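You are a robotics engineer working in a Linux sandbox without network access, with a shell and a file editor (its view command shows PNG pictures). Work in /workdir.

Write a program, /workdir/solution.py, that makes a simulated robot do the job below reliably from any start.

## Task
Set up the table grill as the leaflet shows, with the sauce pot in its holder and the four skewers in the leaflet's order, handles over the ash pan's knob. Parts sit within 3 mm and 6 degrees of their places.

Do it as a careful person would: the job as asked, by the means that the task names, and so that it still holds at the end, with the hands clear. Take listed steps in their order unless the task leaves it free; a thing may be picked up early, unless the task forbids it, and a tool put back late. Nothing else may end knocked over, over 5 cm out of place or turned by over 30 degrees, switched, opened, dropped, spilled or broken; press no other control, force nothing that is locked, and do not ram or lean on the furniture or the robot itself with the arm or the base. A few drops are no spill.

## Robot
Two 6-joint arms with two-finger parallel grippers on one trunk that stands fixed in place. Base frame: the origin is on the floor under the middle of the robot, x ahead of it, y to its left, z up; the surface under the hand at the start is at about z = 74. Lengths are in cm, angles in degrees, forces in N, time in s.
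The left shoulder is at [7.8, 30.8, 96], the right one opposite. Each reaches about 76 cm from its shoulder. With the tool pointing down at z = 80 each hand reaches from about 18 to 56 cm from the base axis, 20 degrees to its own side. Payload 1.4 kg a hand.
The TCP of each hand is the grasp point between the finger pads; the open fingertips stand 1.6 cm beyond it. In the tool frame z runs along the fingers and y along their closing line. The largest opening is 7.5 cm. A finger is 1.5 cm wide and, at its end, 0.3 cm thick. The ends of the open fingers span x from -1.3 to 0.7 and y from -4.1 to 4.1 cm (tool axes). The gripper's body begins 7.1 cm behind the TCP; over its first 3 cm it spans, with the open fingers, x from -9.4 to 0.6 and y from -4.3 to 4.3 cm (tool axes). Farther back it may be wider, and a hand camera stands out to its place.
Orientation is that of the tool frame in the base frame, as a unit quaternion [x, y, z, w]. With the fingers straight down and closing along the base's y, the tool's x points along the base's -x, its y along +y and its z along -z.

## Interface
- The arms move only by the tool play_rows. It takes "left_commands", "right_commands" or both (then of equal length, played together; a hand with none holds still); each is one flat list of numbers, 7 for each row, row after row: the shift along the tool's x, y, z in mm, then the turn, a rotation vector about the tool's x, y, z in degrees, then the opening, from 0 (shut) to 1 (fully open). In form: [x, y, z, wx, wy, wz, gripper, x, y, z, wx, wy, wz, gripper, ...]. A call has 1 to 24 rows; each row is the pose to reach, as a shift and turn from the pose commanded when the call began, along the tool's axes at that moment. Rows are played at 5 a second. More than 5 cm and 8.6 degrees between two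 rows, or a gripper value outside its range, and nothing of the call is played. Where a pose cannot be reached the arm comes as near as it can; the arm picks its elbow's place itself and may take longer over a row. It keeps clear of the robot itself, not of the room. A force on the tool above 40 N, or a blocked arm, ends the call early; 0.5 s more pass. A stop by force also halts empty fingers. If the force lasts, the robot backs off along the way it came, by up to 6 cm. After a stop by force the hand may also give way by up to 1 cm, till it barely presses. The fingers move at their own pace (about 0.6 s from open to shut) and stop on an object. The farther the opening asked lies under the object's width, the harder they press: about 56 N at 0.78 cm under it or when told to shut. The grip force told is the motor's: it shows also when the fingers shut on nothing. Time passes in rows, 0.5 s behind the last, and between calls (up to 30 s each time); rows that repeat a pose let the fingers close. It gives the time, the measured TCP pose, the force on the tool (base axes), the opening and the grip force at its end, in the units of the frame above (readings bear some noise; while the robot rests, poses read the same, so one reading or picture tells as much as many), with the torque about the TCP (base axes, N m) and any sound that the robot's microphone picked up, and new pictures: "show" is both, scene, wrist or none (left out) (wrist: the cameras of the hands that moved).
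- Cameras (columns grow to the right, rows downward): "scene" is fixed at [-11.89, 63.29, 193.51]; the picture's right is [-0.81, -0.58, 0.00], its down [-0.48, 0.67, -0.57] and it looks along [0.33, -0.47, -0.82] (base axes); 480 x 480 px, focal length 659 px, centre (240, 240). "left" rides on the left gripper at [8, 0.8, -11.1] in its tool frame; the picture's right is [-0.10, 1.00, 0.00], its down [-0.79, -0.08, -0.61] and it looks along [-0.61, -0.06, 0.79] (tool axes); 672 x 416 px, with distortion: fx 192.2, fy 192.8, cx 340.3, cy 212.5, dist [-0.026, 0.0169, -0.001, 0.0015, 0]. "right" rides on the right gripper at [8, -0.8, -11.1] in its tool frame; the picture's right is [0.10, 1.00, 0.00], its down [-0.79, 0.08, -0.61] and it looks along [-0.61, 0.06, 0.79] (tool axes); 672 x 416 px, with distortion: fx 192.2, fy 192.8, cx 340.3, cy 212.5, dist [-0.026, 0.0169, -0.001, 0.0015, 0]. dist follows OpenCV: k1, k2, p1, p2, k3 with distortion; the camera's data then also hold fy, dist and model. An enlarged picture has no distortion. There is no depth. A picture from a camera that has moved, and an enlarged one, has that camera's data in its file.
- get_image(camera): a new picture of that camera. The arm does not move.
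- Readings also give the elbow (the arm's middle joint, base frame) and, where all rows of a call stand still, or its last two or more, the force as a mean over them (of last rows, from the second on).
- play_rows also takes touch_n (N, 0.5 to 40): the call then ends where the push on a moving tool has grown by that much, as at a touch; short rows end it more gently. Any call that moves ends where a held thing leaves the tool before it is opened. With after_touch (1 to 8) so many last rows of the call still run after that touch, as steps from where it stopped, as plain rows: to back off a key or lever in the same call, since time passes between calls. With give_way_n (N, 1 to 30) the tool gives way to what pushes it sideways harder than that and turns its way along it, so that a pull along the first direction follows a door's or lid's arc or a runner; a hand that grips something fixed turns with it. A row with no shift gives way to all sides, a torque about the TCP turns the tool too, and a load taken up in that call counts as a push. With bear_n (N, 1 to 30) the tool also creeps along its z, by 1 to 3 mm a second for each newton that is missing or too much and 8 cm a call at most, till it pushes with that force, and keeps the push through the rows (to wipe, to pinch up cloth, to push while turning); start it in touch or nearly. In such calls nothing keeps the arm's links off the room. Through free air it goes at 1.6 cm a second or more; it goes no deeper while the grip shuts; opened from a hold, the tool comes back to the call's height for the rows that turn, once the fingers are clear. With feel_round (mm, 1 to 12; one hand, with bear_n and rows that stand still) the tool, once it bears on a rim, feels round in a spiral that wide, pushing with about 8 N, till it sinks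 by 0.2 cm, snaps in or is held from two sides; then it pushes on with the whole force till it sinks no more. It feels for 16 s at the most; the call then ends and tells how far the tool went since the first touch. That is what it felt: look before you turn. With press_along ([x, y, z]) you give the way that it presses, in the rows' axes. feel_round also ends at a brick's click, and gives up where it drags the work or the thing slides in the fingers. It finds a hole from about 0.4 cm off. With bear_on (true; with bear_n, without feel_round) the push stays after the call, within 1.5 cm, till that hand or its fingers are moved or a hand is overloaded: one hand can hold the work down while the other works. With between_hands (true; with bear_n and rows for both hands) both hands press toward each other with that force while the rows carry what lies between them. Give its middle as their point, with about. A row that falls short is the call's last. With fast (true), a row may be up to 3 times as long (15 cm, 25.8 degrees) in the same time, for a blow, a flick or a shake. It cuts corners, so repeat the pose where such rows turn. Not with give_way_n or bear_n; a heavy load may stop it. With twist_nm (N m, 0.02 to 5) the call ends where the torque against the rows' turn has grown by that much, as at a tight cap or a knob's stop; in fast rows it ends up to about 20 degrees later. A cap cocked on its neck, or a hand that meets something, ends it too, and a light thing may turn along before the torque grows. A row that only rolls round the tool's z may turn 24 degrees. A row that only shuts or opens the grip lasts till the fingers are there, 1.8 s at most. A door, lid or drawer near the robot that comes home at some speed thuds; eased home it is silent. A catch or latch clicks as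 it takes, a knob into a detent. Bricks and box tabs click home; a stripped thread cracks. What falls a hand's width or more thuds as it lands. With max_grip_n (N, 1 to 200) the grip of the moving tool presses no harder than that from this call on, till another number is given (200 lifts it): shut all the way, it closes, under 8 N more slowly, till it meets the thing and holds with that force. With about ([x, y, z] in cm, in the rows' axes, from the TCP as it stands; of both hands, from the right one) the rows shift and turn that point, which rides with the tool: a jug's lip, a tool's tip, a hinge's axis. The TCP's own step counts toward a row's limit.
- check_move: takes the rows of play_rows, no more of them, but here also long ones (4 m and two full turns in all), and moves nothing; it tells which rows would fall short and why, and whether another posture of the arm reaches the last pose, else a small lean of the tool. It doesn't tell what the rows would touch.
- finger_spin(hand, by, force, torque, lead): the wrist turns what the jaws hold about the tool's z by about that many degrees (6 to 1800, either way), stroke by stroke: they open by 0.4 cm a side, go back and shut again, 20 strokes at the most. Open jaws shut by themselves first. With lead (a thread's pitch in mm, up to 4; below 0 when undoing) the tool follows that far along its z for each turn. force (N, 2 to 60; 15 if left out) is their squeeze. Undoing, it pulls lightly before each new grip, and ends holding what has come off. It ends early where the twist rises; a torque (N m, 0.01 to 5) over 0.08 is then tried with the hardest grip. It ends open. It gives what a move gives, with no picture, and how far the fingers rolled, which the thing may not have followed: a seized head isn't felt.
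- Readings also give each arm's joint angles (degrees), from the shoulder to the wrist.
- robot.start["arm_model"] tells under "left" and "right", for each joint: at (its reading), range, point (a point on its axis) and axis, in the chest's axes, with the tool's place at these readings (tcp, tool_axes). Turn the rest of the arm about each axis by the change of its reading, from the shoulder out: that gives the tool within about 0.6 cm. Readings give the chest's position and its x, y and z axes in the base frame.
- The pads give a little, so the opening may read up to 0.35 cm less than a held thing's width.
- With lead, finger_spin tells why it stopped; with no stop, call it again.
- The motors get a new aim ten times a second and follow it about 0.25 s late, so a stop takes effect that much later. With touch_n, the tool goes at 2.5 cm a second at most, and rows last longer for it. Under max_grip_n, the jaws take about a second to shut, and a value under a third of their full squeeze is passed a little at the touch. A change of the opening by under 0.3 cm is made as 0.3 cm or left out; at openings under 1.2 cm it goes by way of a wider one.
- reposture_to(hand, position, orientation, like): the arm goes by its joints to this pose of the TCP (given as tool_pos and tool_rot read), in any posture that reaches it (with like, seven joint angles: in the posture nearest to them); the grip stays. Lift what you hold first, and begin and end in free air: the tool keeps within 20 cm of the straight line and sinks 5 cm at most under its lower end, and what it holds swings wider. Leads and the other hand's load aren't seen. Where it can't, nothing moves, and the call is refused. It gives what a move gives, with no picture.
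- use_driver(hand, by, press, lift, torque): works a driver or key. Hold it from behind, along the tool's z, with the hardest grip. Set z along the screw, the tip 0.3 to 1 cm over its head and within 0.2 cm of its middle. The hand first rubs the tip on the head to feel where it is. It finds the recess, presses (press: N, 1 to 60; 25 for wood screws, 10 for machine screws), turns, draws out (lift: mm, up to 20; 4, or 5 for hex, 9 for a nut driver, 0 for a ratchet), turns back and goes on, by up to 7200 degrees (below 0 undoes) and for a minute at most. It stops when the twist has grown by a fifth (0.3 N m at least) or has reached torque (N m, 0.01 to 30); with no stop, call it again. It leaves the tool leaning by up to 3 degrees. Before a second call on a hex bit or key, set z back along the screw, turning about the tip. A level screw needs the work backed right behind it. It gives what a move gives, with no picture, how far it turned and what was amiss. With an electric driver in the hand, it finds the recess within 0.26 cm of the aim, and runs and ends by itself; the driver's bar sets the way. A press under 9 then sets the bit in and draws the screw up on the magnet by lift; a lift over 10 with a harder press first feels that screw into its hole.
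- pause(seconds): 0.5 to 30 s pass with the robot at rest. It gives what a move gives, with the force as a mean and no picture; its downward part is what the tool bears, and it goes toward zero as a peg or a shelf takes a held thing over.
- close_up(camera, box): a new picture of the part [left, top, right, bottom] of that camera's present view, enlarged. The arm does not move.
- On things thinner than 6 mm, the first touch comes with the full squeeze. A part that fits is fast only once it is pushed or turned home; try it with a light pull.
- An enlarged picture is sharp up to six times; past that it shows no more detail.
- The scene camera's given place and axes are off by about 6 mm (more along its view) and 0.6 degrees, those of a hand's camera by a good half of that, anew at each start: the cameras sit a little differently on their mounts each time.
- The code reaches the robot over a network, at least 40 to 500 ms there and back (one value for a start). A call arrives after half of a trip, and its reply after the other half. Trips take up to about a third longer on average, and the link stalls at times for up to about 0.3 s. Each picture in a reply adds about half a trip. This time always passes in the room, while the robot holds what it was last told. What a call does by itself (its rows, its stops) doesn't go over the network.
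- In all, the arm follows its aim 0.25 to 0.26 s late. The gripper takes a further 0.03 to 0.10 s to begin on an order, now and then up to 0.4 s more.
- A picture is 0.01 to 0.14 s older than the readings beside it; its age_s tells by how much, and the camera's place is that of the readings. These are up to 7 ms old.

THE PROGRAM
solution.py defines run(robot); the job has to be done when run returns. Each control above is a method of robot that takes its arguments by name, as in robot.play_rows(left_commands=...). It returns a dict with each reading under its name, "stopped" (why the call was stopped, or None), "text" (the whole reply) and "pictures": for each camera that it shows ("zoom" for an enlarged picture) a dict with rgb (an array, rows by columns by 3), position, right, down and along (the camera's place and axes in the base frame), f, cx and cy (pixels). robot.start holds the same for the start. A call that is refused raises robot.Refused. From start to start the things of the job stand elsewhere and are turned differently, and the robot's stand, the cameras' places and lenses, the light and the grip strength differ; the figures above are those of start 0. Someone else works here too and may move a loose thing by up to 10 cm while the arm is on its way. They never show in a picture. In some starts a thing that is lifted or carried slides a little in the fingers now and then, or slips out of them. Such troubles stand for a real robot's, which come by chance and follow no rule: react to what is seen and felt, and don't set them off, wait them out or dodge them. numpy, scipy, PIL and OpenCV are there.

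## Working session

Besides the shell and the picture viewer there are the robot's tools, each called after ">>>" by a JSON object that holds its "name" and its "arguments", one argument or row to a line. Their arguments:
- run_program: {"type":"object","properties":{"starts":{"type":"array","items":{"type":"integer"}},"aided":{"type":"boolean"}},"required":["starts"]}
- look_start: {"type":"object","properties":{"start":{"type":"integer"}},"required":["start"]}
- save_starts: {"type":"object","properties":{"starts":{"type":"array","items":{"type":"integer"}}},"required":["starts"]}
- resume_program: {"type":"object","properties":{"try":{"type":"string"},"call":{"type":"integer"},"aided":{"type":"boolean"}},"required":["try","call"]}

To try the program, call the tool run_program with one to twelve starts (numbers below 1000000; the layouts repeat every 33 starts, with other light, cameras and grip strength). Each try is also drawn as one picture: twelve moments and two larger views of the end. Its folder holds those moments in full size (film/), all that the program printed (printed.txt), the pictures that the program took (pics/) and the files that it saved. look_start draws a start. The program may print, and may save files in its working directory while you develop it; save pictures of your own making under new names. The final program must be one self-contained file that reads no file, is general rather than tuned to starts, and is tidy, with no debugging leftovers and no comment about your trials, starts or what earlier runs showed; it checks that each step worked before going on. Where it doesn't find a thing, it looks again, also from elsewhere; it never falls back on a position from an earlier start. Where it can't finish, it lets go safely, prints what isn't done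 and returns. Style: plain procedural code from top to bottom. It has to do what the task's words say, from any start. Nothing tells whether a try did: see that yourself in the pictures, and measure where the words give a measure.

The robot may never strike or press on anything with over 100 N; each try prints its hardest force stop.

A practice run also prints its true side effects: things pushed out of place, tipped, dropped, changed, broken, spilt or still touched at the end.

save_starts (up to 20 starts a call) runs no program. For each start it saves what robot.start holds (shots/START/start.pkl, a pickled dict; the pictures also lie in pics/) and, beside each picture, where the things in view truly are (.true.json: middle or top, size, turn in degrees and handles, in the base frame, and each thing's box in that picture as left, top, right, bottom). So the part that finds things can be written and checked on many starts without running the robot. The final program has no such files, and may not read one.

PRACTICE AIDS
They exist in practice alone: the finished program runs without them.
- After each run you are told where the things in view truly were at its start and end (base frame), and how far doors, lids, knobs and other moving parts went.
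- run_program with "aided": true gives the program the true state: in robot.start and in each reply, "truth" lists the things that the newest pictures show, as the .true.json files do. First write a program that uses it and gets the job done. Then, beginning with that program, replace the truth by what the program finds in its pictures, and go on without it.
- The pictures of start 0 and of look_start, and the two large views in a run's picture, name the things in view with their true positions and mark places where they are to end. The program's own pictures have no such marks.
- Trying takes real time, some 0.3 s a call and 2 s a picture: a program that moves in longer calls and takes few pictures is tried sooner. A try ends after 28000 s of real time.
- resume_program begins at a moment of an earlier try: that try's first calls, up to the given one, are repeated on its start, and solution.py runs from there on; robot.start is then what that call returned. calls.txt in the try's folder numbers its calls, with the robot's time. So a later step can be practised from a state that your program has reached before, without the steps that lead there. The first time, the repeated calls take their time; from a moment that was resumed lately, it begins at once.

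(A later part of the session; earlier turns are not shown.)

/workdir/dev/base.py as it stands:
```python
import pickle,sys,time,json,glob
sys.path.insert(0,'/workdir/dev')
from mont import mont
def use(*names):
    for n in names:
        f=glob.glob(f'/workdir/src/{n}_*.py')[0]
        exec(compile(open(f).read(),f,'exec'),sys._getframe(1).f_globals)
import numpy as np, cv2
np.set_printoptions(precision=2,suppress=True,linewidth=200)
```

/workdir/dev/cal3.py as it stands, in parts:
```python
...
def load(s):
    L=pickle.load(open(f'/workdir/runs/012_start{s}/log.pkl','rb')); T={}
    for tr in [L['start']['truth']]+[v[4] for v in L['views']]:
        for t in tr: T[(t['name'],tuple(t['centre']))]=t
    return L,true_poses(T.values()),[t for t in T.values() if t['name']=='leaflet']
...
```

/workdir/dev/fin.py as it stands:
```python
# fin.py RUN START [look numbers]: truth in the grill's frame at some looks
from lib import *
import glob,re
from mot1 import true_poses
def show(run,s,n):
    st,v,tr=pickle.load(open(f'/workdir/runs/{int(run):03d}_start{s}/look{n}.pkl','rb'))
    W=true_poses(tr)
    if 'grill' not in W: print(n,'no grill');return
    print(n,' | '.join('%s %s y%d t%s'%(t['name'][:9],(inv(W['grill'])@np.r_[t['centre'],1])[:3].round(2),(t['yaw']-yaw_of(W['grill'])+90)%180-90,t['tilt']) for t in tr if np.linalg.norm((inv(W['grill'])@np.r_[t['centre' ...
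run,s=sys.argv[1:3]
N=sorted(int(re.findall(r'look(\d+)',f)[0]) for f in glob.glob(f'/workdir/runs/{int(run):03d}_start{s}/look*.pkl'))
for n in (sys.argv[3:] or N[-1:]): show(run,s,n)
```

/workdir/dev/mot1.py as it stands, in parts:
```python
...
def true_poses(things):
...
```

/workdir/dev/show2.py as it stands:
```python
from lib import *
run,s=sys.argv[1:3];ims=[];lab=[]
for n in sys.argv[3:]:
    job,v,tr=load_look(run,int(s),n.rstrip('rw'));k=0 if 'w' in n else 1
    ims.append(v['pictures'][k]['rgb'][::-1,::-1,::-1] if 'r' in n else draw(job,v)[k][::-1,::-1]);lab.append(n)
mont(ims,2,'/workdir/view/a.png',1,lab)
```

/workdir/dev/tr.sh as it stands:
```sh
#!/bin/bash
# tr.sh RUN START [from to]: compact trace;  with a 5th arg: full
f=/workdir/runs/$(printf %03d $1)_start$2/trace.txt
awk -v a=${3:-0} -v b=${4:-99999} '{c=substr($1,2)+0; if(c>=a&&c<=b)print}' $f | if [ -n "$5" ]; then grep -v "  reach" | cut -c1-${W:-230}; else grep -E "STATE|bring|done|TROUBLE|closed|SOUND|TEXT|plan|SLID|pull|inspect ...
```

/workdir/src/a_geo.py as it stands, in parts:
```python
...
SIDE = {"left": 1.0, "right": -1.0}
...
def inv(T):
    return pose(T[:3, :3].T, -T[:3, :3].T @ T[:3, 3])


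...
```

>>> {"name": "run_program", "arguments": {
  "starts": [0,2,14,24,12,28],
  "aided": true
}}

```text
start 0: the program ran to its end; ended at 1318 s after 612 calls; force stops 1, the hardest at 45 N; side effects: none; picture: runs/026_start0/film.png
truly, at the start (base frame, cm): table grill middle [45.3, -13.5, 78.6], turned -89.0 degrees; ash pan middle [34.4, 17.0, 75.4], turned -164.0 degrees; fire grate middle [65.2, 10.8, 75.6], turned 103.0 degrees; notched rail middle [35.1, 35.5, 77.4], turned 3.0 degrees; notched rail middle [35.3, 31.1, 77.4], turned 3.0 degrees; sausage skewer middle [42.1, -46.2, 77.3], turned -79.0 degrees; maize skewer middle [40.3, -36.7, 77.3], turned -79.0 degrees; pepper skewer middle [43.0, -50.9, 77.3], turned -79.0 degrees; cheese skewer middle [41.2, -41.4, 77.3], turned -79.0 degrees; sauce pot middle [28.0, -3.9, 76.2], turned 14.0 degrees; rail stand middle [35.2, 33.3, 75.0], turned -87.0 degrees; skewer rest middle [45.0, -43.2, 76.3], turned -79.0 degrees
truly, at the end (base frame, cm): table grill middle [34.6, -0.6, 78.6], turned -108.0 degrees; ash pan middle [33.5, 3.1, 76.8], turned -108.0 degrees; fire grate middle [35.5, 2.3, 80.2], turned 72.0 degrees; notched rail middle [40.3, 0.7, 84.0], turned 72.0 degrees; notched rail middle [30.8, 3.8, 84.0], turned -108.0 degrees; sausage skewer middle [34.6, 10.3, 85.7], turned -108.0 degrees; maize skewer middle [33.1, 5.6, 85.7], turned -108.0 degrees; pepper skewer middle [31.6, 0.9, 85.7], turned -108.0 degrees; cheese skewer middle [30.2, -3.5, 85.7], turned -108.0 degrees; sauce pot middle [30.6, -12.8, 81.2], turned -94.0 degrees; rail stand middle [35.6, 33.3, 75.0], turned -88.0 degrees; skewer rest middle [45.0, -43.1, 76.3], turned -79.0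 degrees; leaflet middle [70.2, -38.1, 87.3], turned -88.0 degrees
Setback: the grate is not seen where it was
Setback: the right arm was stopped: stopped in row 16 (right hand): the force on the tool passed its limit at 45 N (the readings are from after the stop); the commanded pose is now the measured one
The grill is set up.

start 2: the program ran to its end; ended at 1290 s after 526 calls; force stops 0; side effects: none; picture: runs/026_start2/film.png
truly, at the start (base frame, cm): table grill middle [53.3, -22.7, 78.6], turned 4.0 degrees; ash pan middle [44.7, 9.1, 75.4], turned -75.0 degrees; fire grate middle [70.0, 7.5, 75.6], turned -160.0 degrees; notched rail middle [48.7, 28.9, 77.4], turned -8.0 degrees; notched rail middle [48.0, 24.5, 77.4], turned -8.0 degrees; sausage skewer middle [46.5, -60.6, 77.3], turned -98.0 degrees; maize skewer middle [47.8, -51.1, 77.3], turned -98.0 degrees; pepper skewer middle [45.8, -65.3, 77.3], turned -98.0 degrees; cheese skewer middle [47.1, -55.8, 77.3], turned -98.0 degrees; sauce pot middle [52.3, -38.8, 76.2], turned -128.0 degrees; rail stand middle [48.3, 26.7, 75.0], turned -98.0 degrees; skewer rest middle [50.2, -58.7, 76.3], turned -98.0 degrees
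truly, at the end (base frame, cm): table grill middle [48.4, -18.1, 78.6], turned -59.0 degrees; ash pan middle [44.9, -16.5, 76.8], turned -59.0 degrees; fire grate middle [46.8, -15.6, 80.2], turned 121.0 degrees; notched rail middle [51.0, -13.0, 84.0], turned -59.0 degrees; notched rail middle [42.6, -18.1, 84.0], turned -59.0 degrees; sausage skewer middle [40.1, -11.1, 85.8], turned -59.0 degrees; maize skewer middle [47.8, -51.1, 77.3], turned -98.0 degrees; pepper skewer middle [45.8, -65.3, 77.3], turned -98.0 degrees; cheese skewer middle [47.1, -55.8, 77.3], turned -98.0 degrees; sauce pot middle [55.3, -29.1, 81.2], turned -149.0 degrees; rail stand middle [47.4, 26.7, 75.0], turned -98.0 degrees; skewer rest middle [50.2, -58.7, 76.3], turned -98.0 degrees
Setback: the grate does not go into its place
Setback: the maize is not seen where it was
Setback: the maize is not seen where it was
Setback: the maize is not seen where it was
Setback: the maize is not seen where it was
Setback: the maize is not seen where it was
Setback: the maize is not seen where it was
Setback: the maize is not seen where it was
Not in place: maize, pepper, cheese

start 14: the program ran to its end; ended at 1436 s after 674 calls; force stops 0; side effects: none; picture: runs/026_start14/film.png
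truly, at the start (base frame, cm): table grill middle [57.9, -12.0, 78.6], turned 89.0 degrees; ash pan middle [51.3, 19.7, 75.4], turned -74.0 degrees; fire grate middle [76.7, 15.3, 75.6], turned 87.0 degrees; notched rail middle [53.5, 38.1, 77.4], turned -4.0 degrees; notched rail middle [53.2, 33.7, 77.4], turned -4.0 degrees; sausage skewer middle [43.3, -45.6, 77.3], turned -80.0 degrees; maize skewer middle [41.6, -36.1, 77.3], turned -80.0 degrees; pepper skewer middle [44.1, -50.3, 77.3], turned -80.0 degrees; cheese skewer middle [42.4, -40.8, 77.3], turned -80.0 degrees; sauce pot middle [45.4, -17.7, 76.2], turned -29.0 degrees; skewer rest middle [46.2, -42.6, 76.3], turned -80.0 degrees; rail stand middle [53.4, 35.9, 75.0], turned -94.0 degrees
truly, at the end (base frame, cm): table grill middle [48.1, -12.0, 78.6], turned -73.0 degrees; ash pan middle [45.1, -9.5, 76.8], turned -73.0 degrees; fire grate middle [47.1, -9.2, 80.2], turned -73.0 degrees; notched rail middle [52.0, -7.6, 84.0], turned -73.0 degrees; notched rail middle [42.5, -10.6, 84.0], turned -73.0 degrees; sausage skewer middle [41.8, -3.3, 85.7], turned -73.0 degrees; maize skewer middle [43.2, -7.8, 85.7], turned -73.0 degrees; pepper skewer middle [44.7, -12.3, 85.7], turned -72.0 degrees; cheese skewer middle [46.0, -17.0, 85.7], turned -73.0 degrees; sauce pot middle [52.1, -24.4, 81.2], turned -74.0 degrees; skewer rest middle [46.2, -42.6, 76.3], turned -80.0 degrees; rail stand middle [52.2, 35.7, 75.0], turned -95.0 degrees
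The grill is set up.

start 24: the program ran to its end; ended at 1353 s after 581 calls; force stops 0; side effects: none; picture: runs/026_start24/film.png
truly, at the start (base frame, cm): table grill middle [48.5, 2.2, 78.6], turned 11.0 degrees; ash pan middle [38.8, 24.9, 75.4], turned 108.0 degrees; fire grate middle [62.9, 26.8, 75.6], turned -146.0 degrees; notched rail middle [50.0, 46.2, 77.4], turned -2.0 degrees; notched rail middle [49.9, 41.8, 77.4], turned -2.0 degrees; sausage skewer middle [48.7, -23.0, 77.3], turned -97.0 degrees; maize skewer middle [49.9, -13.4, 77.3], turned -97.0 degrees; pepper skewer middle [48.1, -27.7, 77.3], turned -97.0 degrees; cheese skewer middle [49.3, -18.2, 77.3], turned -97.0 degrees; sauce pot middle [32.9, -14.1, 76.2], turned -120.0 degrees; skewer rest middle [52.4, -21.0, 76.3], turned -97.0 degrees; rail stand middle [49.9, 44.0, 75.0], turned -92.0 degrees
truly, at the end (base frame, cm): table grill middle [44.2, 8.2, 78.6], turned -50.0 degrees; ash pan middle [40.6, 9.1, 76.8], turned -50.0 degrees; fire grate middle [42.3, 10.5, 80.2], turned 130.0 degrees; notched rail middle [38.5, 7.3, 84.0], turned -50.0 degrees; notched rail middle [46.1, 13.6, 84.0], turned -50.0 degrees; sausage skewer middle [35.1, 13.9, 85.8], turned -50.0 degrees; maize skewer middle [38.2, 10.3, 85.8], turned -50.0 degrees; pepper skewer middle [41.2, 6.6, 85.8], turned -50.0 degrees; cheese skewer middle [44.2, 2.7, 85.8], turned -50.0 degrees; sauce pot middle [52.5, -1.8, 81.2], turned -74.0 degrees; rail stand middle [49.7, 44.4, 75.0], turned -92.0 degrees
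Setback: the left arm was stopped: stopped in row 5 (left hand): the held thing left the tool; the commanded pose is now the measured one
The grill is set up.

start 12: the program ran to its end; ended at 1533 s after 639 calls; force stops 0; side effects: none; picture: runs/026_start12/film.png
truly, at the start (base frame, cm): table grill middle [43.7, -5.0, 78.6], turned 168.0 degrees; ash pan middle [37.9, 27.3, 75.4], turned -8.0 degrees; fire grate middle [60.9, 15.9, 75.6], turned -6.0 degrees; notched rail middle [44.4, 45.2, 77.4], turned 6.0 degrees; notched rail middle [44.8, 40.8, 77.4], turned 6.0 degrees; sausage skewer middle [45.7, -33.8, 77.3], turned -94.0 degrees; maize skewer middle [40.8, -44.7, 75.4], turned 83.0 degrees; pepper skewer middle [45.4, -38.6, 77.3], turned -94.0 degrees; cheese skewer middle [46.1, -29.1, 77.3], turned -94.0 degrees; sauce pot middle [43.2, 9.5, 76.2], turned 85.0 degrees; rail stand middle [44.6, 43.0, 75.0], turned -84.0 degrees; skewer rest middle [49.3, -31.7, 76.3], turned -94.0 degrees
truly, at the end (base frame, cm): table grill middle [47.7, 0.6, 78.6], turned -69.0 degrees; ash pan middle [44.6, 2.8, 76.8], turned -69.0 degrees; fire grate middle [46.7, 3.5, 80.2], turned -69.0 degrees; notched rail middle [51.3, 5.2, 84.0], turned -69.0 degrees; notched rail middle [42.0, 1.7, 84.0], turned -69.0 degrees; sausage skewer middle [40.8, 8.9, 85.7], turned -69.0 degrees; maize skewer middle [42.5, 4.5, 85.7], turned 111.0 degrees; pepper skewer middle [44.3, 0.0, 85.7], turned -69.0 degrees; cheese skewer middle [46.0, -4.4, 85.7], turned -69.0 degrees; sauce pot middle [52.5, -11.4, 81.2], turned 96.0 degrees; rail stand middle [44.2, 42.8, 75.0], turned -84.0 degrees; skewer rest middle [49.3, -31.7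, 76.3], turned -94.0 degrees
The grill is set up.

start 28: the program ran to its end; ended at 1672 s after 774 calls; force stops 0; side effects: none; picture: runs/026_start28/film.png
truly, at the start (base frame, cm): table grill middle [46.1, -14.0, 78.6], turned -87.0 degrees; ash pan middle [40.5, 17.5, 75.4], turned -100.0 degrees; fire grate middle [65.2, 11.1, 75.6], turned -96.0 degrees; notched rail middle [52.3, 36.5, 77.4], turned 2.0 degrees; notched rail middle [52.5, 32.1, 77.4], turned 2.0 degrees; sausage skewer middle [36.7, -47.5, 77.3], turned -104.0 degrees; maize skewer middle [57.0, -20.1, 75.4], turned 179.0 degrees; pepper skewer middle [35.6, -52.2, 77.3], turned -104.0 degrees; cheese skewer middle [37.9, -42.8, 77.3], turned -104.0 degrees; sauce pot middle [30.5, -14.5, 76.2], turned -116.0 degrees; rail stand middle [52.4, 34.3, 75.0], turned -88.0 degrees; skewer rest middle [40.7, -46.0, 76.3], turned -104.0 degrees
truly, at the end (base frame, cm): table grill middle [48.3, 1.0, 78.6], turned -72.0 degrees; ash pan middle [45.3, 3.2, 76.8], turned -72.0 degrees; fire grate middle [47.2, 3.8, 80.2], turned -72.0 degrees; notched rail middle [51.9, 5.4, 84.0], turned -72.0 degrees; notched rail middle [42.6, 2.5, 84.0], turned -72.0 degrees; sausage skewer middle [42.0, 9.9, 85.8], turned -73.0 degrees; maize skewer middle [43.5, 5.3, 85.8], turned 108.0 degrees; pepper skewer middle [44.8, 0.7, 85.8], turned -73.0 degrees; cheese skewer middle [46.3, -3.9, 85.8], turned -72.0 degrees; sauce pot middle [52.1, -11.3, 81.2], turned -179.0 degrees; skewer rest middle [40.7, -45.9, 76.3], turned -104.0 degrees; rail stand middle [52.0, 34.2, 75.0], turned -87.0 degrees
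Setback: the fingers do not get round the maize
Setback: the pepper is not seen where it was
The grill is set up.
```

```bash
cd /workdir/dev; for s in 0 14 24 12 28; do python3 fin.py 26 $s; done; ./tr.sh 26 2
```

```text
105 ash pan [-0.13 -2.19  2.8 ] y0 t0 | fire grat [ 0.01 -0.04  6.2 ] y0 t0 | notched r [ 0.05  5.02 10.  ] y0 t0 | notched r [ 0.04 -4.97 10.  ] y0 t0 | sausage s [-7.32 -3.37 11.7 ] y0 t0 | maize ske [-2.38 -3.34 11.7 ] y0 t0 | pepper sk [ 2.55 -3.32 11.7 ] y0 t0 | cheese sk [ 7.17 -3.29 11.7 ] y0 t0 | sauce pot [15.89 -0.03  7.2 ] y14 t0
115 ash pan [-0.22 -2.14  2.8 ] y0 t0 | fire grat [ 0.08 -0.14  6.2 ] y0 t0 | notched r [-0.02  5.02 10.  ] y0 t0 | notched r [ 0.07 -4.95 10.  ] y0 t0 | sausage s [-7.11 -3.48 11.7 ] y0 t0 | maize ske [-2.4  -3.46 11.7 ] y0 t0 | pepper sk [ 2.34 -3.34 11.7 ] y1 t0 | cheese sk [ 7.22 -3.47 11.7 ] y0 t0 | sauce pot [16.08  0.2   7.2 ] y-1 t0
102 ash pan [ 0.05 -2.18  2.8 ] y0 t0 | fire grat [0.07 0.02 6.2 ] y0 t0 | notched r [ 0.08 -4.94 10.  ] y0 t0 | notched r [ 0.13  4.93 10.  ] y0 t2 | sausage s [-7.17 -3.31 11.8 ] y0 t0 | maize ske [-2.42 -3.25 11.8 ] y0 t0 | pepper sk [ 2.35 -3.33 11.8 ] y0 t0 | cheese sk [ 7.26 -3.54 11.8 ] y0 t0 | sauce pot [16.05 -0.07  7.2 ] y-24 t0
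111 ash pan [-0.11 -2.11  2.8 ] y0 t0 | fire grat [-0.02  0.11  6.2 ] y0 t0 | notched r [ 0.05  5.01 10.  ] y0 t0 | notched r [-0.02 -4.93 10.  ] y0 t0 | sausage s [-7.17 -3.47 11.7 ] y0 t0 | maize ske [-2.45 -3.46 11.7 ] y0 t180 | pepper sk [ 2.39 -3.39 11.7 ] y0 t0 | cheese sk [ 7.11 -3.38 11.7 ] y0 t0 | sauce pot [15.97  0.18  7.2 ] y-15 t0
138 ash pan [ 0.03 -2.17  2.8 ] y0 t0 | fire grat [ 0.05 -0.18  6.2 ] y0 t0 | notched r [-0.02  4.78 10.  ] y0 t7 | notched r [-0.14 -4.96 10.  ] y0 t0 | sausage s [-7.36 -3.24 11.8 ] y-1 t0 | maize ske [-2.52 -3.24 11.8 ] y0 t180 | pepper sk [ 2.25 -3.42 11.8 ] y-1 t0 | cheese sk [ 7.09 -3.42 11.8 ] y0 t0 | sauce pot [15.92 -0.19  7.2 ] y73 t0
[25 56 96] STATE ash pan
[25 56 100] plan 9 [ 46.67 -15.    74.     0.     0.   -75.71] []
[43 117 143] closed grill 0.40 [-0.11 -0.01 -0.03  0.06 -0.01  0.  ]
[73 186 223] done ash pan None
[73 186 223] STATE ash pan
[73 186 225] plan 1 [ 46.73 -14.68  74.     0.     0.   -76.78] []
[73 186 225] bring ash pan 2.08 right 7 True
[87 228 253] closed ash pan 3.55 [ 0.    0.09 -0.04 -0.17 -0.05 -0.01]
[122 301 333] done ash pan [-0.01 -3.53 -0.    0.15]
[122 301 333] STATE ash pan
[141 352 368] done ash pan [-0.11 -0.   -0.    0.07]
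[141 352 368] STATE ash pan
[141 352 368] STATE grate
[141 352 368] bring grate inf left 0 True
[141 352 369] pull 0.91 left [ -5.84   3.95   1.54  48.43 134.76 -16.6 ] [-7.52  2.74  0.  ]
[159 412 410] done grate None
[159 412 410] STATE grate
[165 424 421] STATE grate
[165 424 421] bring grate inf left 0 True
[165 424 421] pull 0.10 left [ -9.26   3.83   1.6   56.85 140.4  -15.22] [-4.  0.  0.]
[179 469 454] done grate None
[179 469 454] STATE grate
[185 480 464] STATE grate
[185 480 465] bring grate inf left 0 True
[185 480 466] plan 3 [ 46.63 -14.78  74.     0.     0.   -56.79] []
[204 529 497] closed grill 0.40 [ 0.05  0.16 -0.01 -0.33 -0.12  0.04]
[223 570 543] done grate None
[223 570 543] STATE grate
[223 570 543] bring grate 2.23 left 5 True
[243 627 581] closed grate 0.77 [-0.02 -0.05  0.05  0.16 -0.14  0.1 ]
[286 708 677] TROUBLE the grate does not go into its place
[287 716 682] STATE grate
[287 716 682] bring grate 2.88 left 5 True
[321 784 749] done grate [ 0.11 -0.13  0.15  0.48]
[321 784 749] STATE grate
[321 784 749] STATE first rail
[321 784 749] bring first rail 1.53 left 17 True
[333 814 768] closed first rail 0.27 [-0.   -0.06 -0.12  0.32  0.35 -0.1 ]
[363 879 848] done first rail [ 0.06 -0.    0.06  0.37]
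[363 879 848] STATE first rail
[363 879 848] STATE second rail
[363 879 848] bring second rail 2.67 left 5 True
[375 909 868] closed second rail 0.27 [ 0.09  0.07  0.02  0.14  0.33 -0.1 ]
[403 967 936] done second rail [ 0.03  0.01 -0.03  0.67]
[403 967 936] STATE second rail
[403 967 936] STATE pot
[403 967 936] bring pot 1.11 right 1 True
[417 1008 962] closed pot 4.77 [-0.04  0.05 -0.01 -0.14 -0.31 -0.09]
[440 1061 1022] done pot [0.02 0.09 0.15 1.32]
[440 1061 1022] STATE pot
[440 1061 1022] STATE sausage
[445 1074 1031] inspected ash p [-0.15 -0.04  0.02  0.08] grate [ 0.07 -0.12  0.07  0.24] first [ 0.1  -0.05  0.15  0.63] secon [0.03 0.01 0.02 0.11] pot [0.06 0.11 0.09 
[445 1074 1031] STATE sausage
[445 1074 1031] bring sausage 0.00 right 22 True
[457 1104 1052] closed sausage 1.48 [-0.15 -0.06  0.1   0.06 -0.15  0.04]
[480 1157 1103] done sausage [-0.   -0.03  0.21  0.39]
[480 1157 1103] STATE sausage
[480 1157 1103] STATE maize
[480 1157 1103] bring maize 1.50 right 22 True
[485 1170 1112] TROUBLE the maize is not seen where it was
[487 1178 1116] STATE maize
[487 1178 1116] bring maize 1.84 right 25 True
[491 1186 1122] TROUBLE the maize is not seen where it was
[493 1195 1126] STATE maize
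[493 1195 1126] bring maize 2.19 right 28 True
[497 1203 1133] TROUBLE the maize is not seen where it was
[499 1212 1137] STATE maize
[499 1212 1137] bring maize 1.00 right 31 True
[503 1220 1143] TROUBLE the maize is not seen where it was
[505 1228 1147] STATE maize
[505 1228 1147] bring maize 1.26 right 34 True
[509 1236 1153] TROUBLE the maize is not seen where it was
[511 1244 1158] STATE maize
[511 1244 1158] bring maize 1.67 right 59 True
[516 1257 1166] TROUBLE the maize is not seen where it was
[518 1266 1170] STATE maize
[518 1266 1170] bring maize 2.25 right 58 True
[522 1274 1177] TROUBLE the maize is not seen where it was
```

View /workdir/runs/026_start28/film.png

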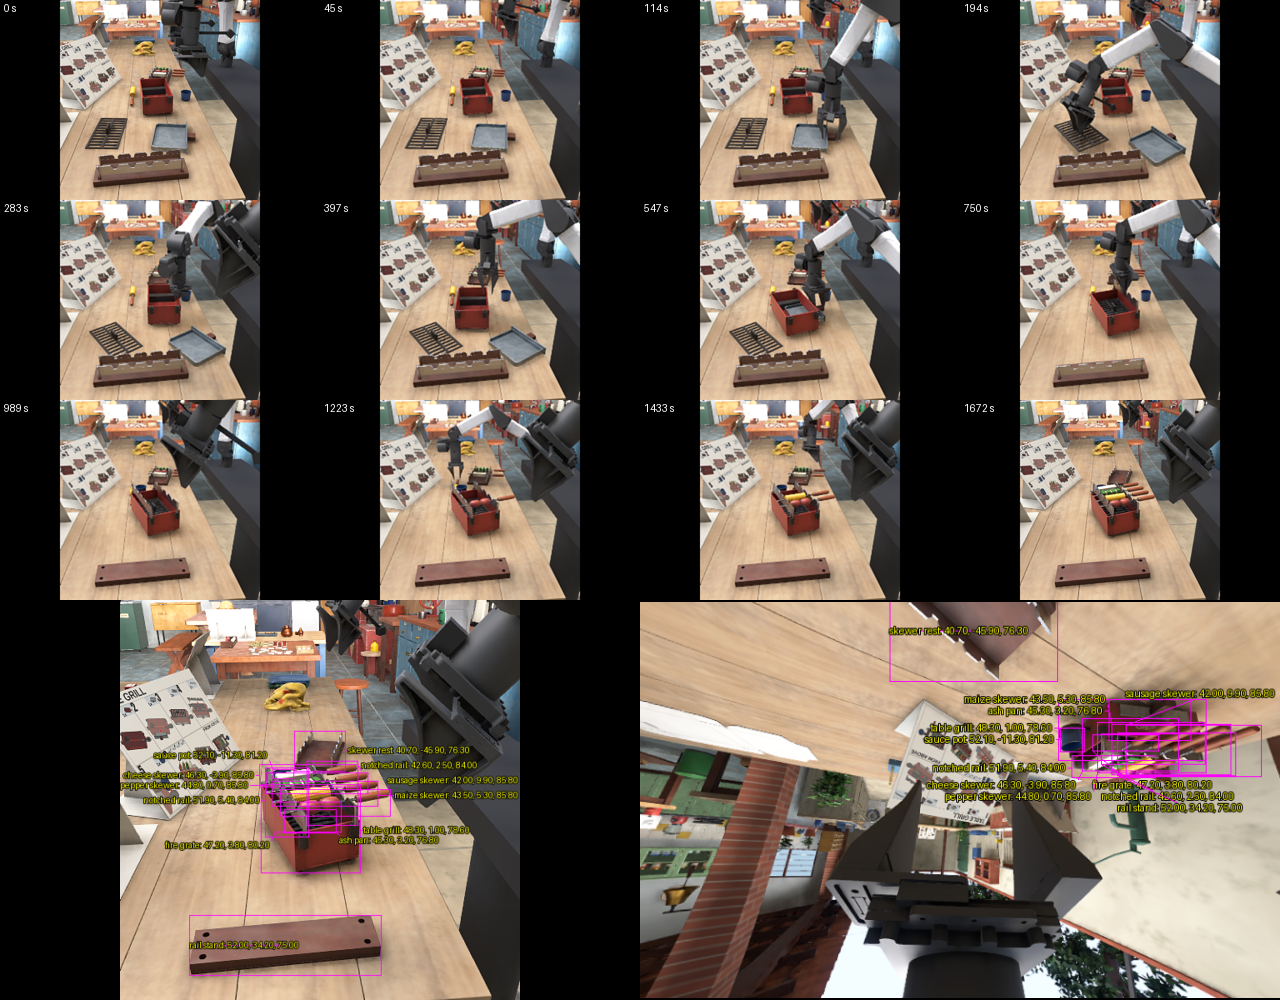

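```bash
cd /workdir/dev; ./tr.sh 26 2 480 500 f; echo; grep -n "look" /workdir/runs/026_start28/trace.txt | awk '{print $5}' | tail -1; python3 - <<'E'
from lib import *
from mot1 import true_poses
for s in (28,24,0,14,12,2):
  last=None
  for n in range(1,150):
    try: st,v,tr=pickle.load(open(f'/workdir/runs/026_start{s}/look{n}.pkl','rb'))
    except: break
    W=true_poses(tr)
    if 'grill' not in W: continue
    r=sorted((round((inv(W['grill'])@np.r_[t['centre'],1])[1]),t['tilt']) for t in tr if 'notched' in t['name'] and np.linalg.norm((inv(W['grill'])@np.r_[t['centre'],1])[:2])<8 and t['centre'][2]<84.3)
    if r!=last and r: print(s,n,r,{k:h for k,h in st['on'].items() if h in SIDE}); last=r
E
```

```text
[480 1157 1103] look 81 r corr 0.06 0.3 *grill 0.80/3860 *sausa 0.81/1509  | sausage true [-7.22 -3.51 11.8 ] err [0.02 0.01 0.05] yaw -0.1 tilt 0 est 0.4
[480 1157 1103] done sausage [-0.   -0.03  0.21  0.39]
[480 1157 1103] STATE sausage
[480 1157 1103] STATE maize
[480 1157 1103] bring maize 1.50 right 22 True
[485 1170 1112]   register 0 0.74 [-0.05  0.24  0.14 -0.47  0.19  0.02]
[485 1170 1112] look 82 r corr 0.12 0.5 *maize 0.31/1401 
[485 1170 1112] TROUBLE the maize is not seen where it was
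[487 1178 1116] STATE maize
[487 1178 1116] bring maize 1.84 right 25 True
[491 1186 1122]   register 0 0.78 [ 0.05 -0.05 -0.01 -0.05  0.37 -0.14]
[491 1186 1122] look 83 r corr 0.12 0.1 *maize 0.26/1436 
[491 1186 1122] TROUBLE the maize is not seen where it was
[493 1195 1126] STATE maize
[493 1195 1126] bring maize 2.19 right 28 True
[497 1203 1132]   register 0 0.78 [ 0.03  0.   -0.04  0.09  0.18  0.05]
[497 1203 1133] look 84 r corr 0.11 0.2 *maize 0.27/1397 
[497 1203 1133] TROUBLE the maize is not seen where it was
[499 1212 1137] STATE maize
[499 1212 1137] bring maize 1.00 right 31 True

138
28 60 [(-5, 0)] {}
28 69 [(-5, 0), (5, 0)] {}
28 100 [(-5, 0), (5, 8)] {'maize': 'right'}
28 101 [(-5, 3), (5, 8)] {'maize': 'right'}
28 103 [(-5, 0), (5, 8)] {'maize': 'right'}
28 114 [(-5, 3), (5, 8)] {'maize': 'right'}
28 124 [(-5, 2), (5, 8)] {'pepper': 'right'}
28 125 [(-5, 0), (5, 7)] {'pepper': 'right'}
28 126 [(-5, 1), (5, 7)] {'pepper': 'right'}
28 134 [(-5, 0), (5, 7)] {'cheese': 'right'}
24 50 [(-5, 0)] {}
24 60 [(-5, 0), (5, 0)] {}
24 90 [(-5, 0), (5, 1)] {'pepper': 'right'}
24 91 [(-5, 0), (5, 0)] {'pepper': 'right'}
24 98 [(-5, 0), (5, 1)] {'cheese': 'right'}
24 99 [(-5, 0), (5, 0)] {'cheese': 'right'}
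24 100 [(-5, 0), (5, 2)] {'cheese': 'right'}
0 53 [(-5, 0)] {'first rail': 'left'}
0 62 [(-5, 0), (5, 0)] {}
14 65 [(-5, 0)] {'first rail': 'left'}
14 74 [(-5, 0), (5, 0)] {}
12 58 [(-5, 0)] {}
12 67 [(-5, 0), (5, 0)] {}
2 56 [(-5, 0)] {'first rail': 'left'}
2 64 [(-5, 0), (5, 0)] {'second rail': 'left'}
2 80 [(-5, 0), (5, 4)] {'sausage': 'right'}
```

```bash
cd /workdir/dev; W=260 ./tr.sh 26 28 0 9999 f | awk '/look 9[0-9] /,/look 118 /' | cut -c1-250; python3 show2.py 26 2 82 82w
```

```text
[513 1120 1103] look 90 r corr 0.24 0.6 first 0.34/251 *maize 0.59/1489 
[516 1126 1108] look 91 r corr 0.09 0.1 *maize 0.64/1518 
[516 1126 1108] home maize None 3.60 [0.21 0.47]
[520 1135 1117] look 92 r corr 0.05 0.2 *maize 0.49/1521 
[520 1135 1117] home maize None 0 [0.2  0.16]
[521 1137 1119] closed maize 1.47 [ 0.08  0.19  0.09 -0.24  0.44  0.06]
[530 1166 1144]   register 3 0.70 [0.43 0.8  0.18 0.02 1.9  0.06]
[530 1166 1145]   SLID maize [0.52 0.41 0.4  0.72] [ 0.56 -0.    0.33 -0.04  5.43 -0.05]
[530 1166 1145] look 93 r corr 0.72 2.1 skewe 0.42/2568 *maize 0.78/1256 peppe 0.37/803 
[533 1172 1150]   SLID maize [0.57 0.62 0.7  0.59] [-0.3  -0.   -0.27 -0.05 -4.09 -0.05]
[533 1172 1151] look 94 r corr 0.11 0.1 *maize 0.72/1560 peppe 0.43/287 chees 0.46/579 
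[533 1172 1151] home None maize 1.20 [0.4  0.88]
[536 1177 1156] look 95 r corr 0.06 0.2 *maize 0.72/1523 peppe 0.44/289 chees 0.47/622 
[536 1177 1156] home None maize 1.20 [0.29 0.31]
[543 1192 1167] look 96 r corr 0.14 0.5 *maize 0.67/1489 peppe 0.23/496 
[543 1192 1167] done maize None
[543 1192 1167] STATE maize
[543 1192 1167] bring maize 0.67 right 25 True
[550 1216 1181]   register 3 0.68 [ 0.46  0.33 -0.1  -0.51 -1.36  0.65]
[550 1216 1181] look 97 r corr 0.45 0.6 leafl 0.39/761 *maize 0.60/1532 
[553 1223 1185] look 98 r corr 0.08 0.4 *maize 0.62/1488 
[553 1223 1185] home maize None 3.60 [0.03 0.08]
[558 1235 1193] look 99 r corr 0.06 0.2 *maize 0.62/1533 
[558 1235 1193] home maize None 0 [0.03 0.26]
[559 1237 1195] closed maize 1.47 [ 0.08  0.    0.22 -0.49 -0.01  0.1 ]
[568 1261 1223]   register 0 0.71 [-0.18  0.04  0.15  0.7  -0.4   0.15]
[568 1261 1224]   SLID maize [0.22 0.6  0.41 0.35] [-0.12  0.   -0.22 -0.04 18.73 -0.11]
[568 1261 1225] look 100 rl corr 0.51 0.8 *grill 0.72/5259 secon 0.28/1599 *maize 0.61/1658 peppe 0.32/439  | maize true [-2.36 -3.71 15.1 ] err [0.08 0.01 0.11] yaw -51.4 tilt 76 est 19.1
[574 1275 1239] look 101 rl corr 0.20 0.3 *grill 0.69/5753 secon 0.40/1727 *maize 0.61/1737  | maize true [-2.39 -3.49 14.2 ] err [0.05 0.05 0.01] yaw 8.0 tilt 75 est 1.5
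[574 1275 1240] home grill maize 2.60 [0.07 0.3 ]
[578 1281 1246] look 102 rl corr 0.16 0.2 *grill 0.73/5998 secon 0.39/1620 *maize 0.67/1608  | maize true [-2.58 -3.43 12.4 ] err [0.02 0.03 0.06] yaw 3.1 tilt 76 est 0.6
[578 1281 1246] home grill maize 0.60 [0.2 0.3]
[584 1293 1263] look 103 rl corr 0.02 0.0 *grill 0.75/5733 pot 0.49/478 secon 0.34/1467 *maize 0.66/1536 peppe 0.34/206  | maize true [-2.58 -3.43 12.  ] err [ 0.03 -0.    0.06] yaw 1.1 tilt 75 est 0.5
[584 1293 1263] home grill maize 0.30 [0.17 0.18]
[590 1305 1280] look 104 rl corr 0.08 0.2 *grill 0.74/5588 secon 0.35/1481 *maize 0.67/1542 peppe 0.35/207  | maize true [-2.55 -3.33 12.  ] err [ 0.05 -0.01  0.06] yaw -0.1 tilt 75 est 0.2
[590 1305 1280] home grill maize 0.30 [0.17 0.14]
[595 1313 1293] look 105 rl corr 0.04 0.1 *grill 0.74/5558 secon 0.36/1475 *maize 0.67/1554 peppe 0.34/205  | maize true [-2.36 -3.39 12.  ] err [-0.02 -0.    0.07] yaw 0.1 tilt 75 est 0.3
[595 1313 1293] home grill maize 0.30 [0.09 0.16]
[602 1324 1302] look 106 rl corr 0.04 0.2 *grill 0.73/5641 secon 0.29/1813 *maize 0.65/2452 peppe 0.37/224  | maize true [-2.46 -3.36 12.  ] err [-0.01 -0.03  0.02] yaw 88.3 tilt 90 est 0.4
[602 1324 1302] done maize [-0.09  0.07  0.38  0.49]
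[602 1324 1302] STATE maize
[602 1324 1302] bring maize 0.65 right 25 True
[607 1333 1309]   register 0 0.71 [-0.12 -0.07 -0.16  0.2  -0.3   0.33]
[607 1333 1309] look 107 rl corr 0.20 0.4 secon 0.23/1550 *maize 0.67/2143 peppe 0.38/259 
[611 1339 1314] look 108 rl corr 0.03 0.1 secon 0.16/1187 *maize 0.68/2056 peppe 0.37/269 
[611 1339 1314] home maize None 3.60 [0.18 0.25]
[615 1345 1319] look 109 rl corr 0.11 0.1 secon 0.14/859 *maize 0.57/2431 peppe 0.37/269 
[615 1345 1319] home maize None 0 [0.2  0.02]
[616 1348 1321] closed maize 1.49 [ 0.04  0.15  0.09  0.04 -0.01  0.38]
[623 1364 1336]   register 0 0.73 [ 0.03  0.15  0.06  0.    0.19 -0.15]
[623 1364 1336] look 110 rl corr 0.15 0.2 *grill 0.72/5485 secon 0.29/1445 *maize 0.64/1885 peppe 0.38/465  | maize true [-2.77 -3.68 17.1 ] err [0.14 0.01 0.05] yaw 1.5 tilt 121 est 0.7
[629 1377 1349] look 111 rl corr 0.03 0.1 *grill 0.74/5114 secon 0.29/1401 *maize 0.71/1936 peppe 0.36/313  | maize true [-2.52 -3.55 13.9 ] err [ 0.1  -0.05  0.07] yaw 1.3 tilt 122 est 0.6
[629 1377 1349] home grill maize 2.60 [0.15 0.39]
[633 1383 1356] look 112 rl corr 0.03 0.1 *grill 0.74/5182 secon 0.28/1438 *maize 0.72/1733 peppe 0.34/267  | maize true [-2.49 -3.46 12.2 ] err [0.04 0.01 0.12] yaw 0.1 tilt 121 est 0.5
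[633 1383 1356] home grill maize 0.60 [0.07 0.13]
[639 1395 1368] look 113 rl corr 0.04 0.1 *grill 0.74/5205 secon 0.28/1435 *maize 0.71/1760 peppe 0.27/243  | maize true [-2.36 -3.39 12.2 ] err [ 0.01 -0.03  0.12] yaw -0.9 tilt 122 est 0.8
[639 1395 1368] home grill maize 0.30 [0.08 0.5 ]
[643 1400 1374] look 114 rl corr 0.07 0.1 *grill 0.72/5160 first 0.45/3107 secon 0.28/1446 *maize 0.71/1729 peppe 0.30/243  | maize true [-2.55 -3.33 12.1 ] err [0.09 0.01 0.09] yaw -1.0 tilt 122 est 0.8
[643 1400 1374] home grill maize 0.30 [0.15 0.36]
[649 1411 1391] look 115 rl corr 0.09 0.1 *grill 0.72/5108 secon 0.31/1469 *maize 0.71/1701 peppe 0.29/248  | maize true [-2.49 -3.46 12.  ] err [0.01 0.03 0.1 ] yaw 0.0 tilt 122 est 0.5
[649 1411 1391] home grill maize 0.30 [0.09 0.21]
[656 1422 1399] look 116 rl corr 0.09 0.1 *grill 0.69/5185 secon 0.27/1641 *maize 0.76/2540 peppe 0.34/266  | maize true [-2.49 -3.46 11.8 ] err [0.   0.05 0.06] yaw 0.6 tilt 180 est 0.6
[656 1422 1399] done maize [-0.07  0.05  0.22  0.75]
[656 1422 1399] STATE maize
[656 1422 1399] STATE pepper
[656 1422 1399] bring pepper 2.80 right 23 True
[661 1437 1409]   register 3 0.60 [-0.19  0.07 -0.15 -0.53 -0.41 -0.26]
[661 1437 1409] look 117 r corr 0.43 0.8 ash p 0.45/349 secon 0.43/313 *peppe 0.16/896 
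[661 1437 1409] TROUBLE the pepper is not seen where it was
[663 1445 1413] STATE pepper
[663 1445 1413] bring pepper 2.91 right 59 True
[667 1452 1418]   register 3 0.62 [-0.02  0.13  0.01  0.02 -0.09 -0.08]
[667 1452 1418] look 118 r corr 0.04 0.1 ash p 0.46/389 secon 0.49/334 *peppe 0.60/641 
```

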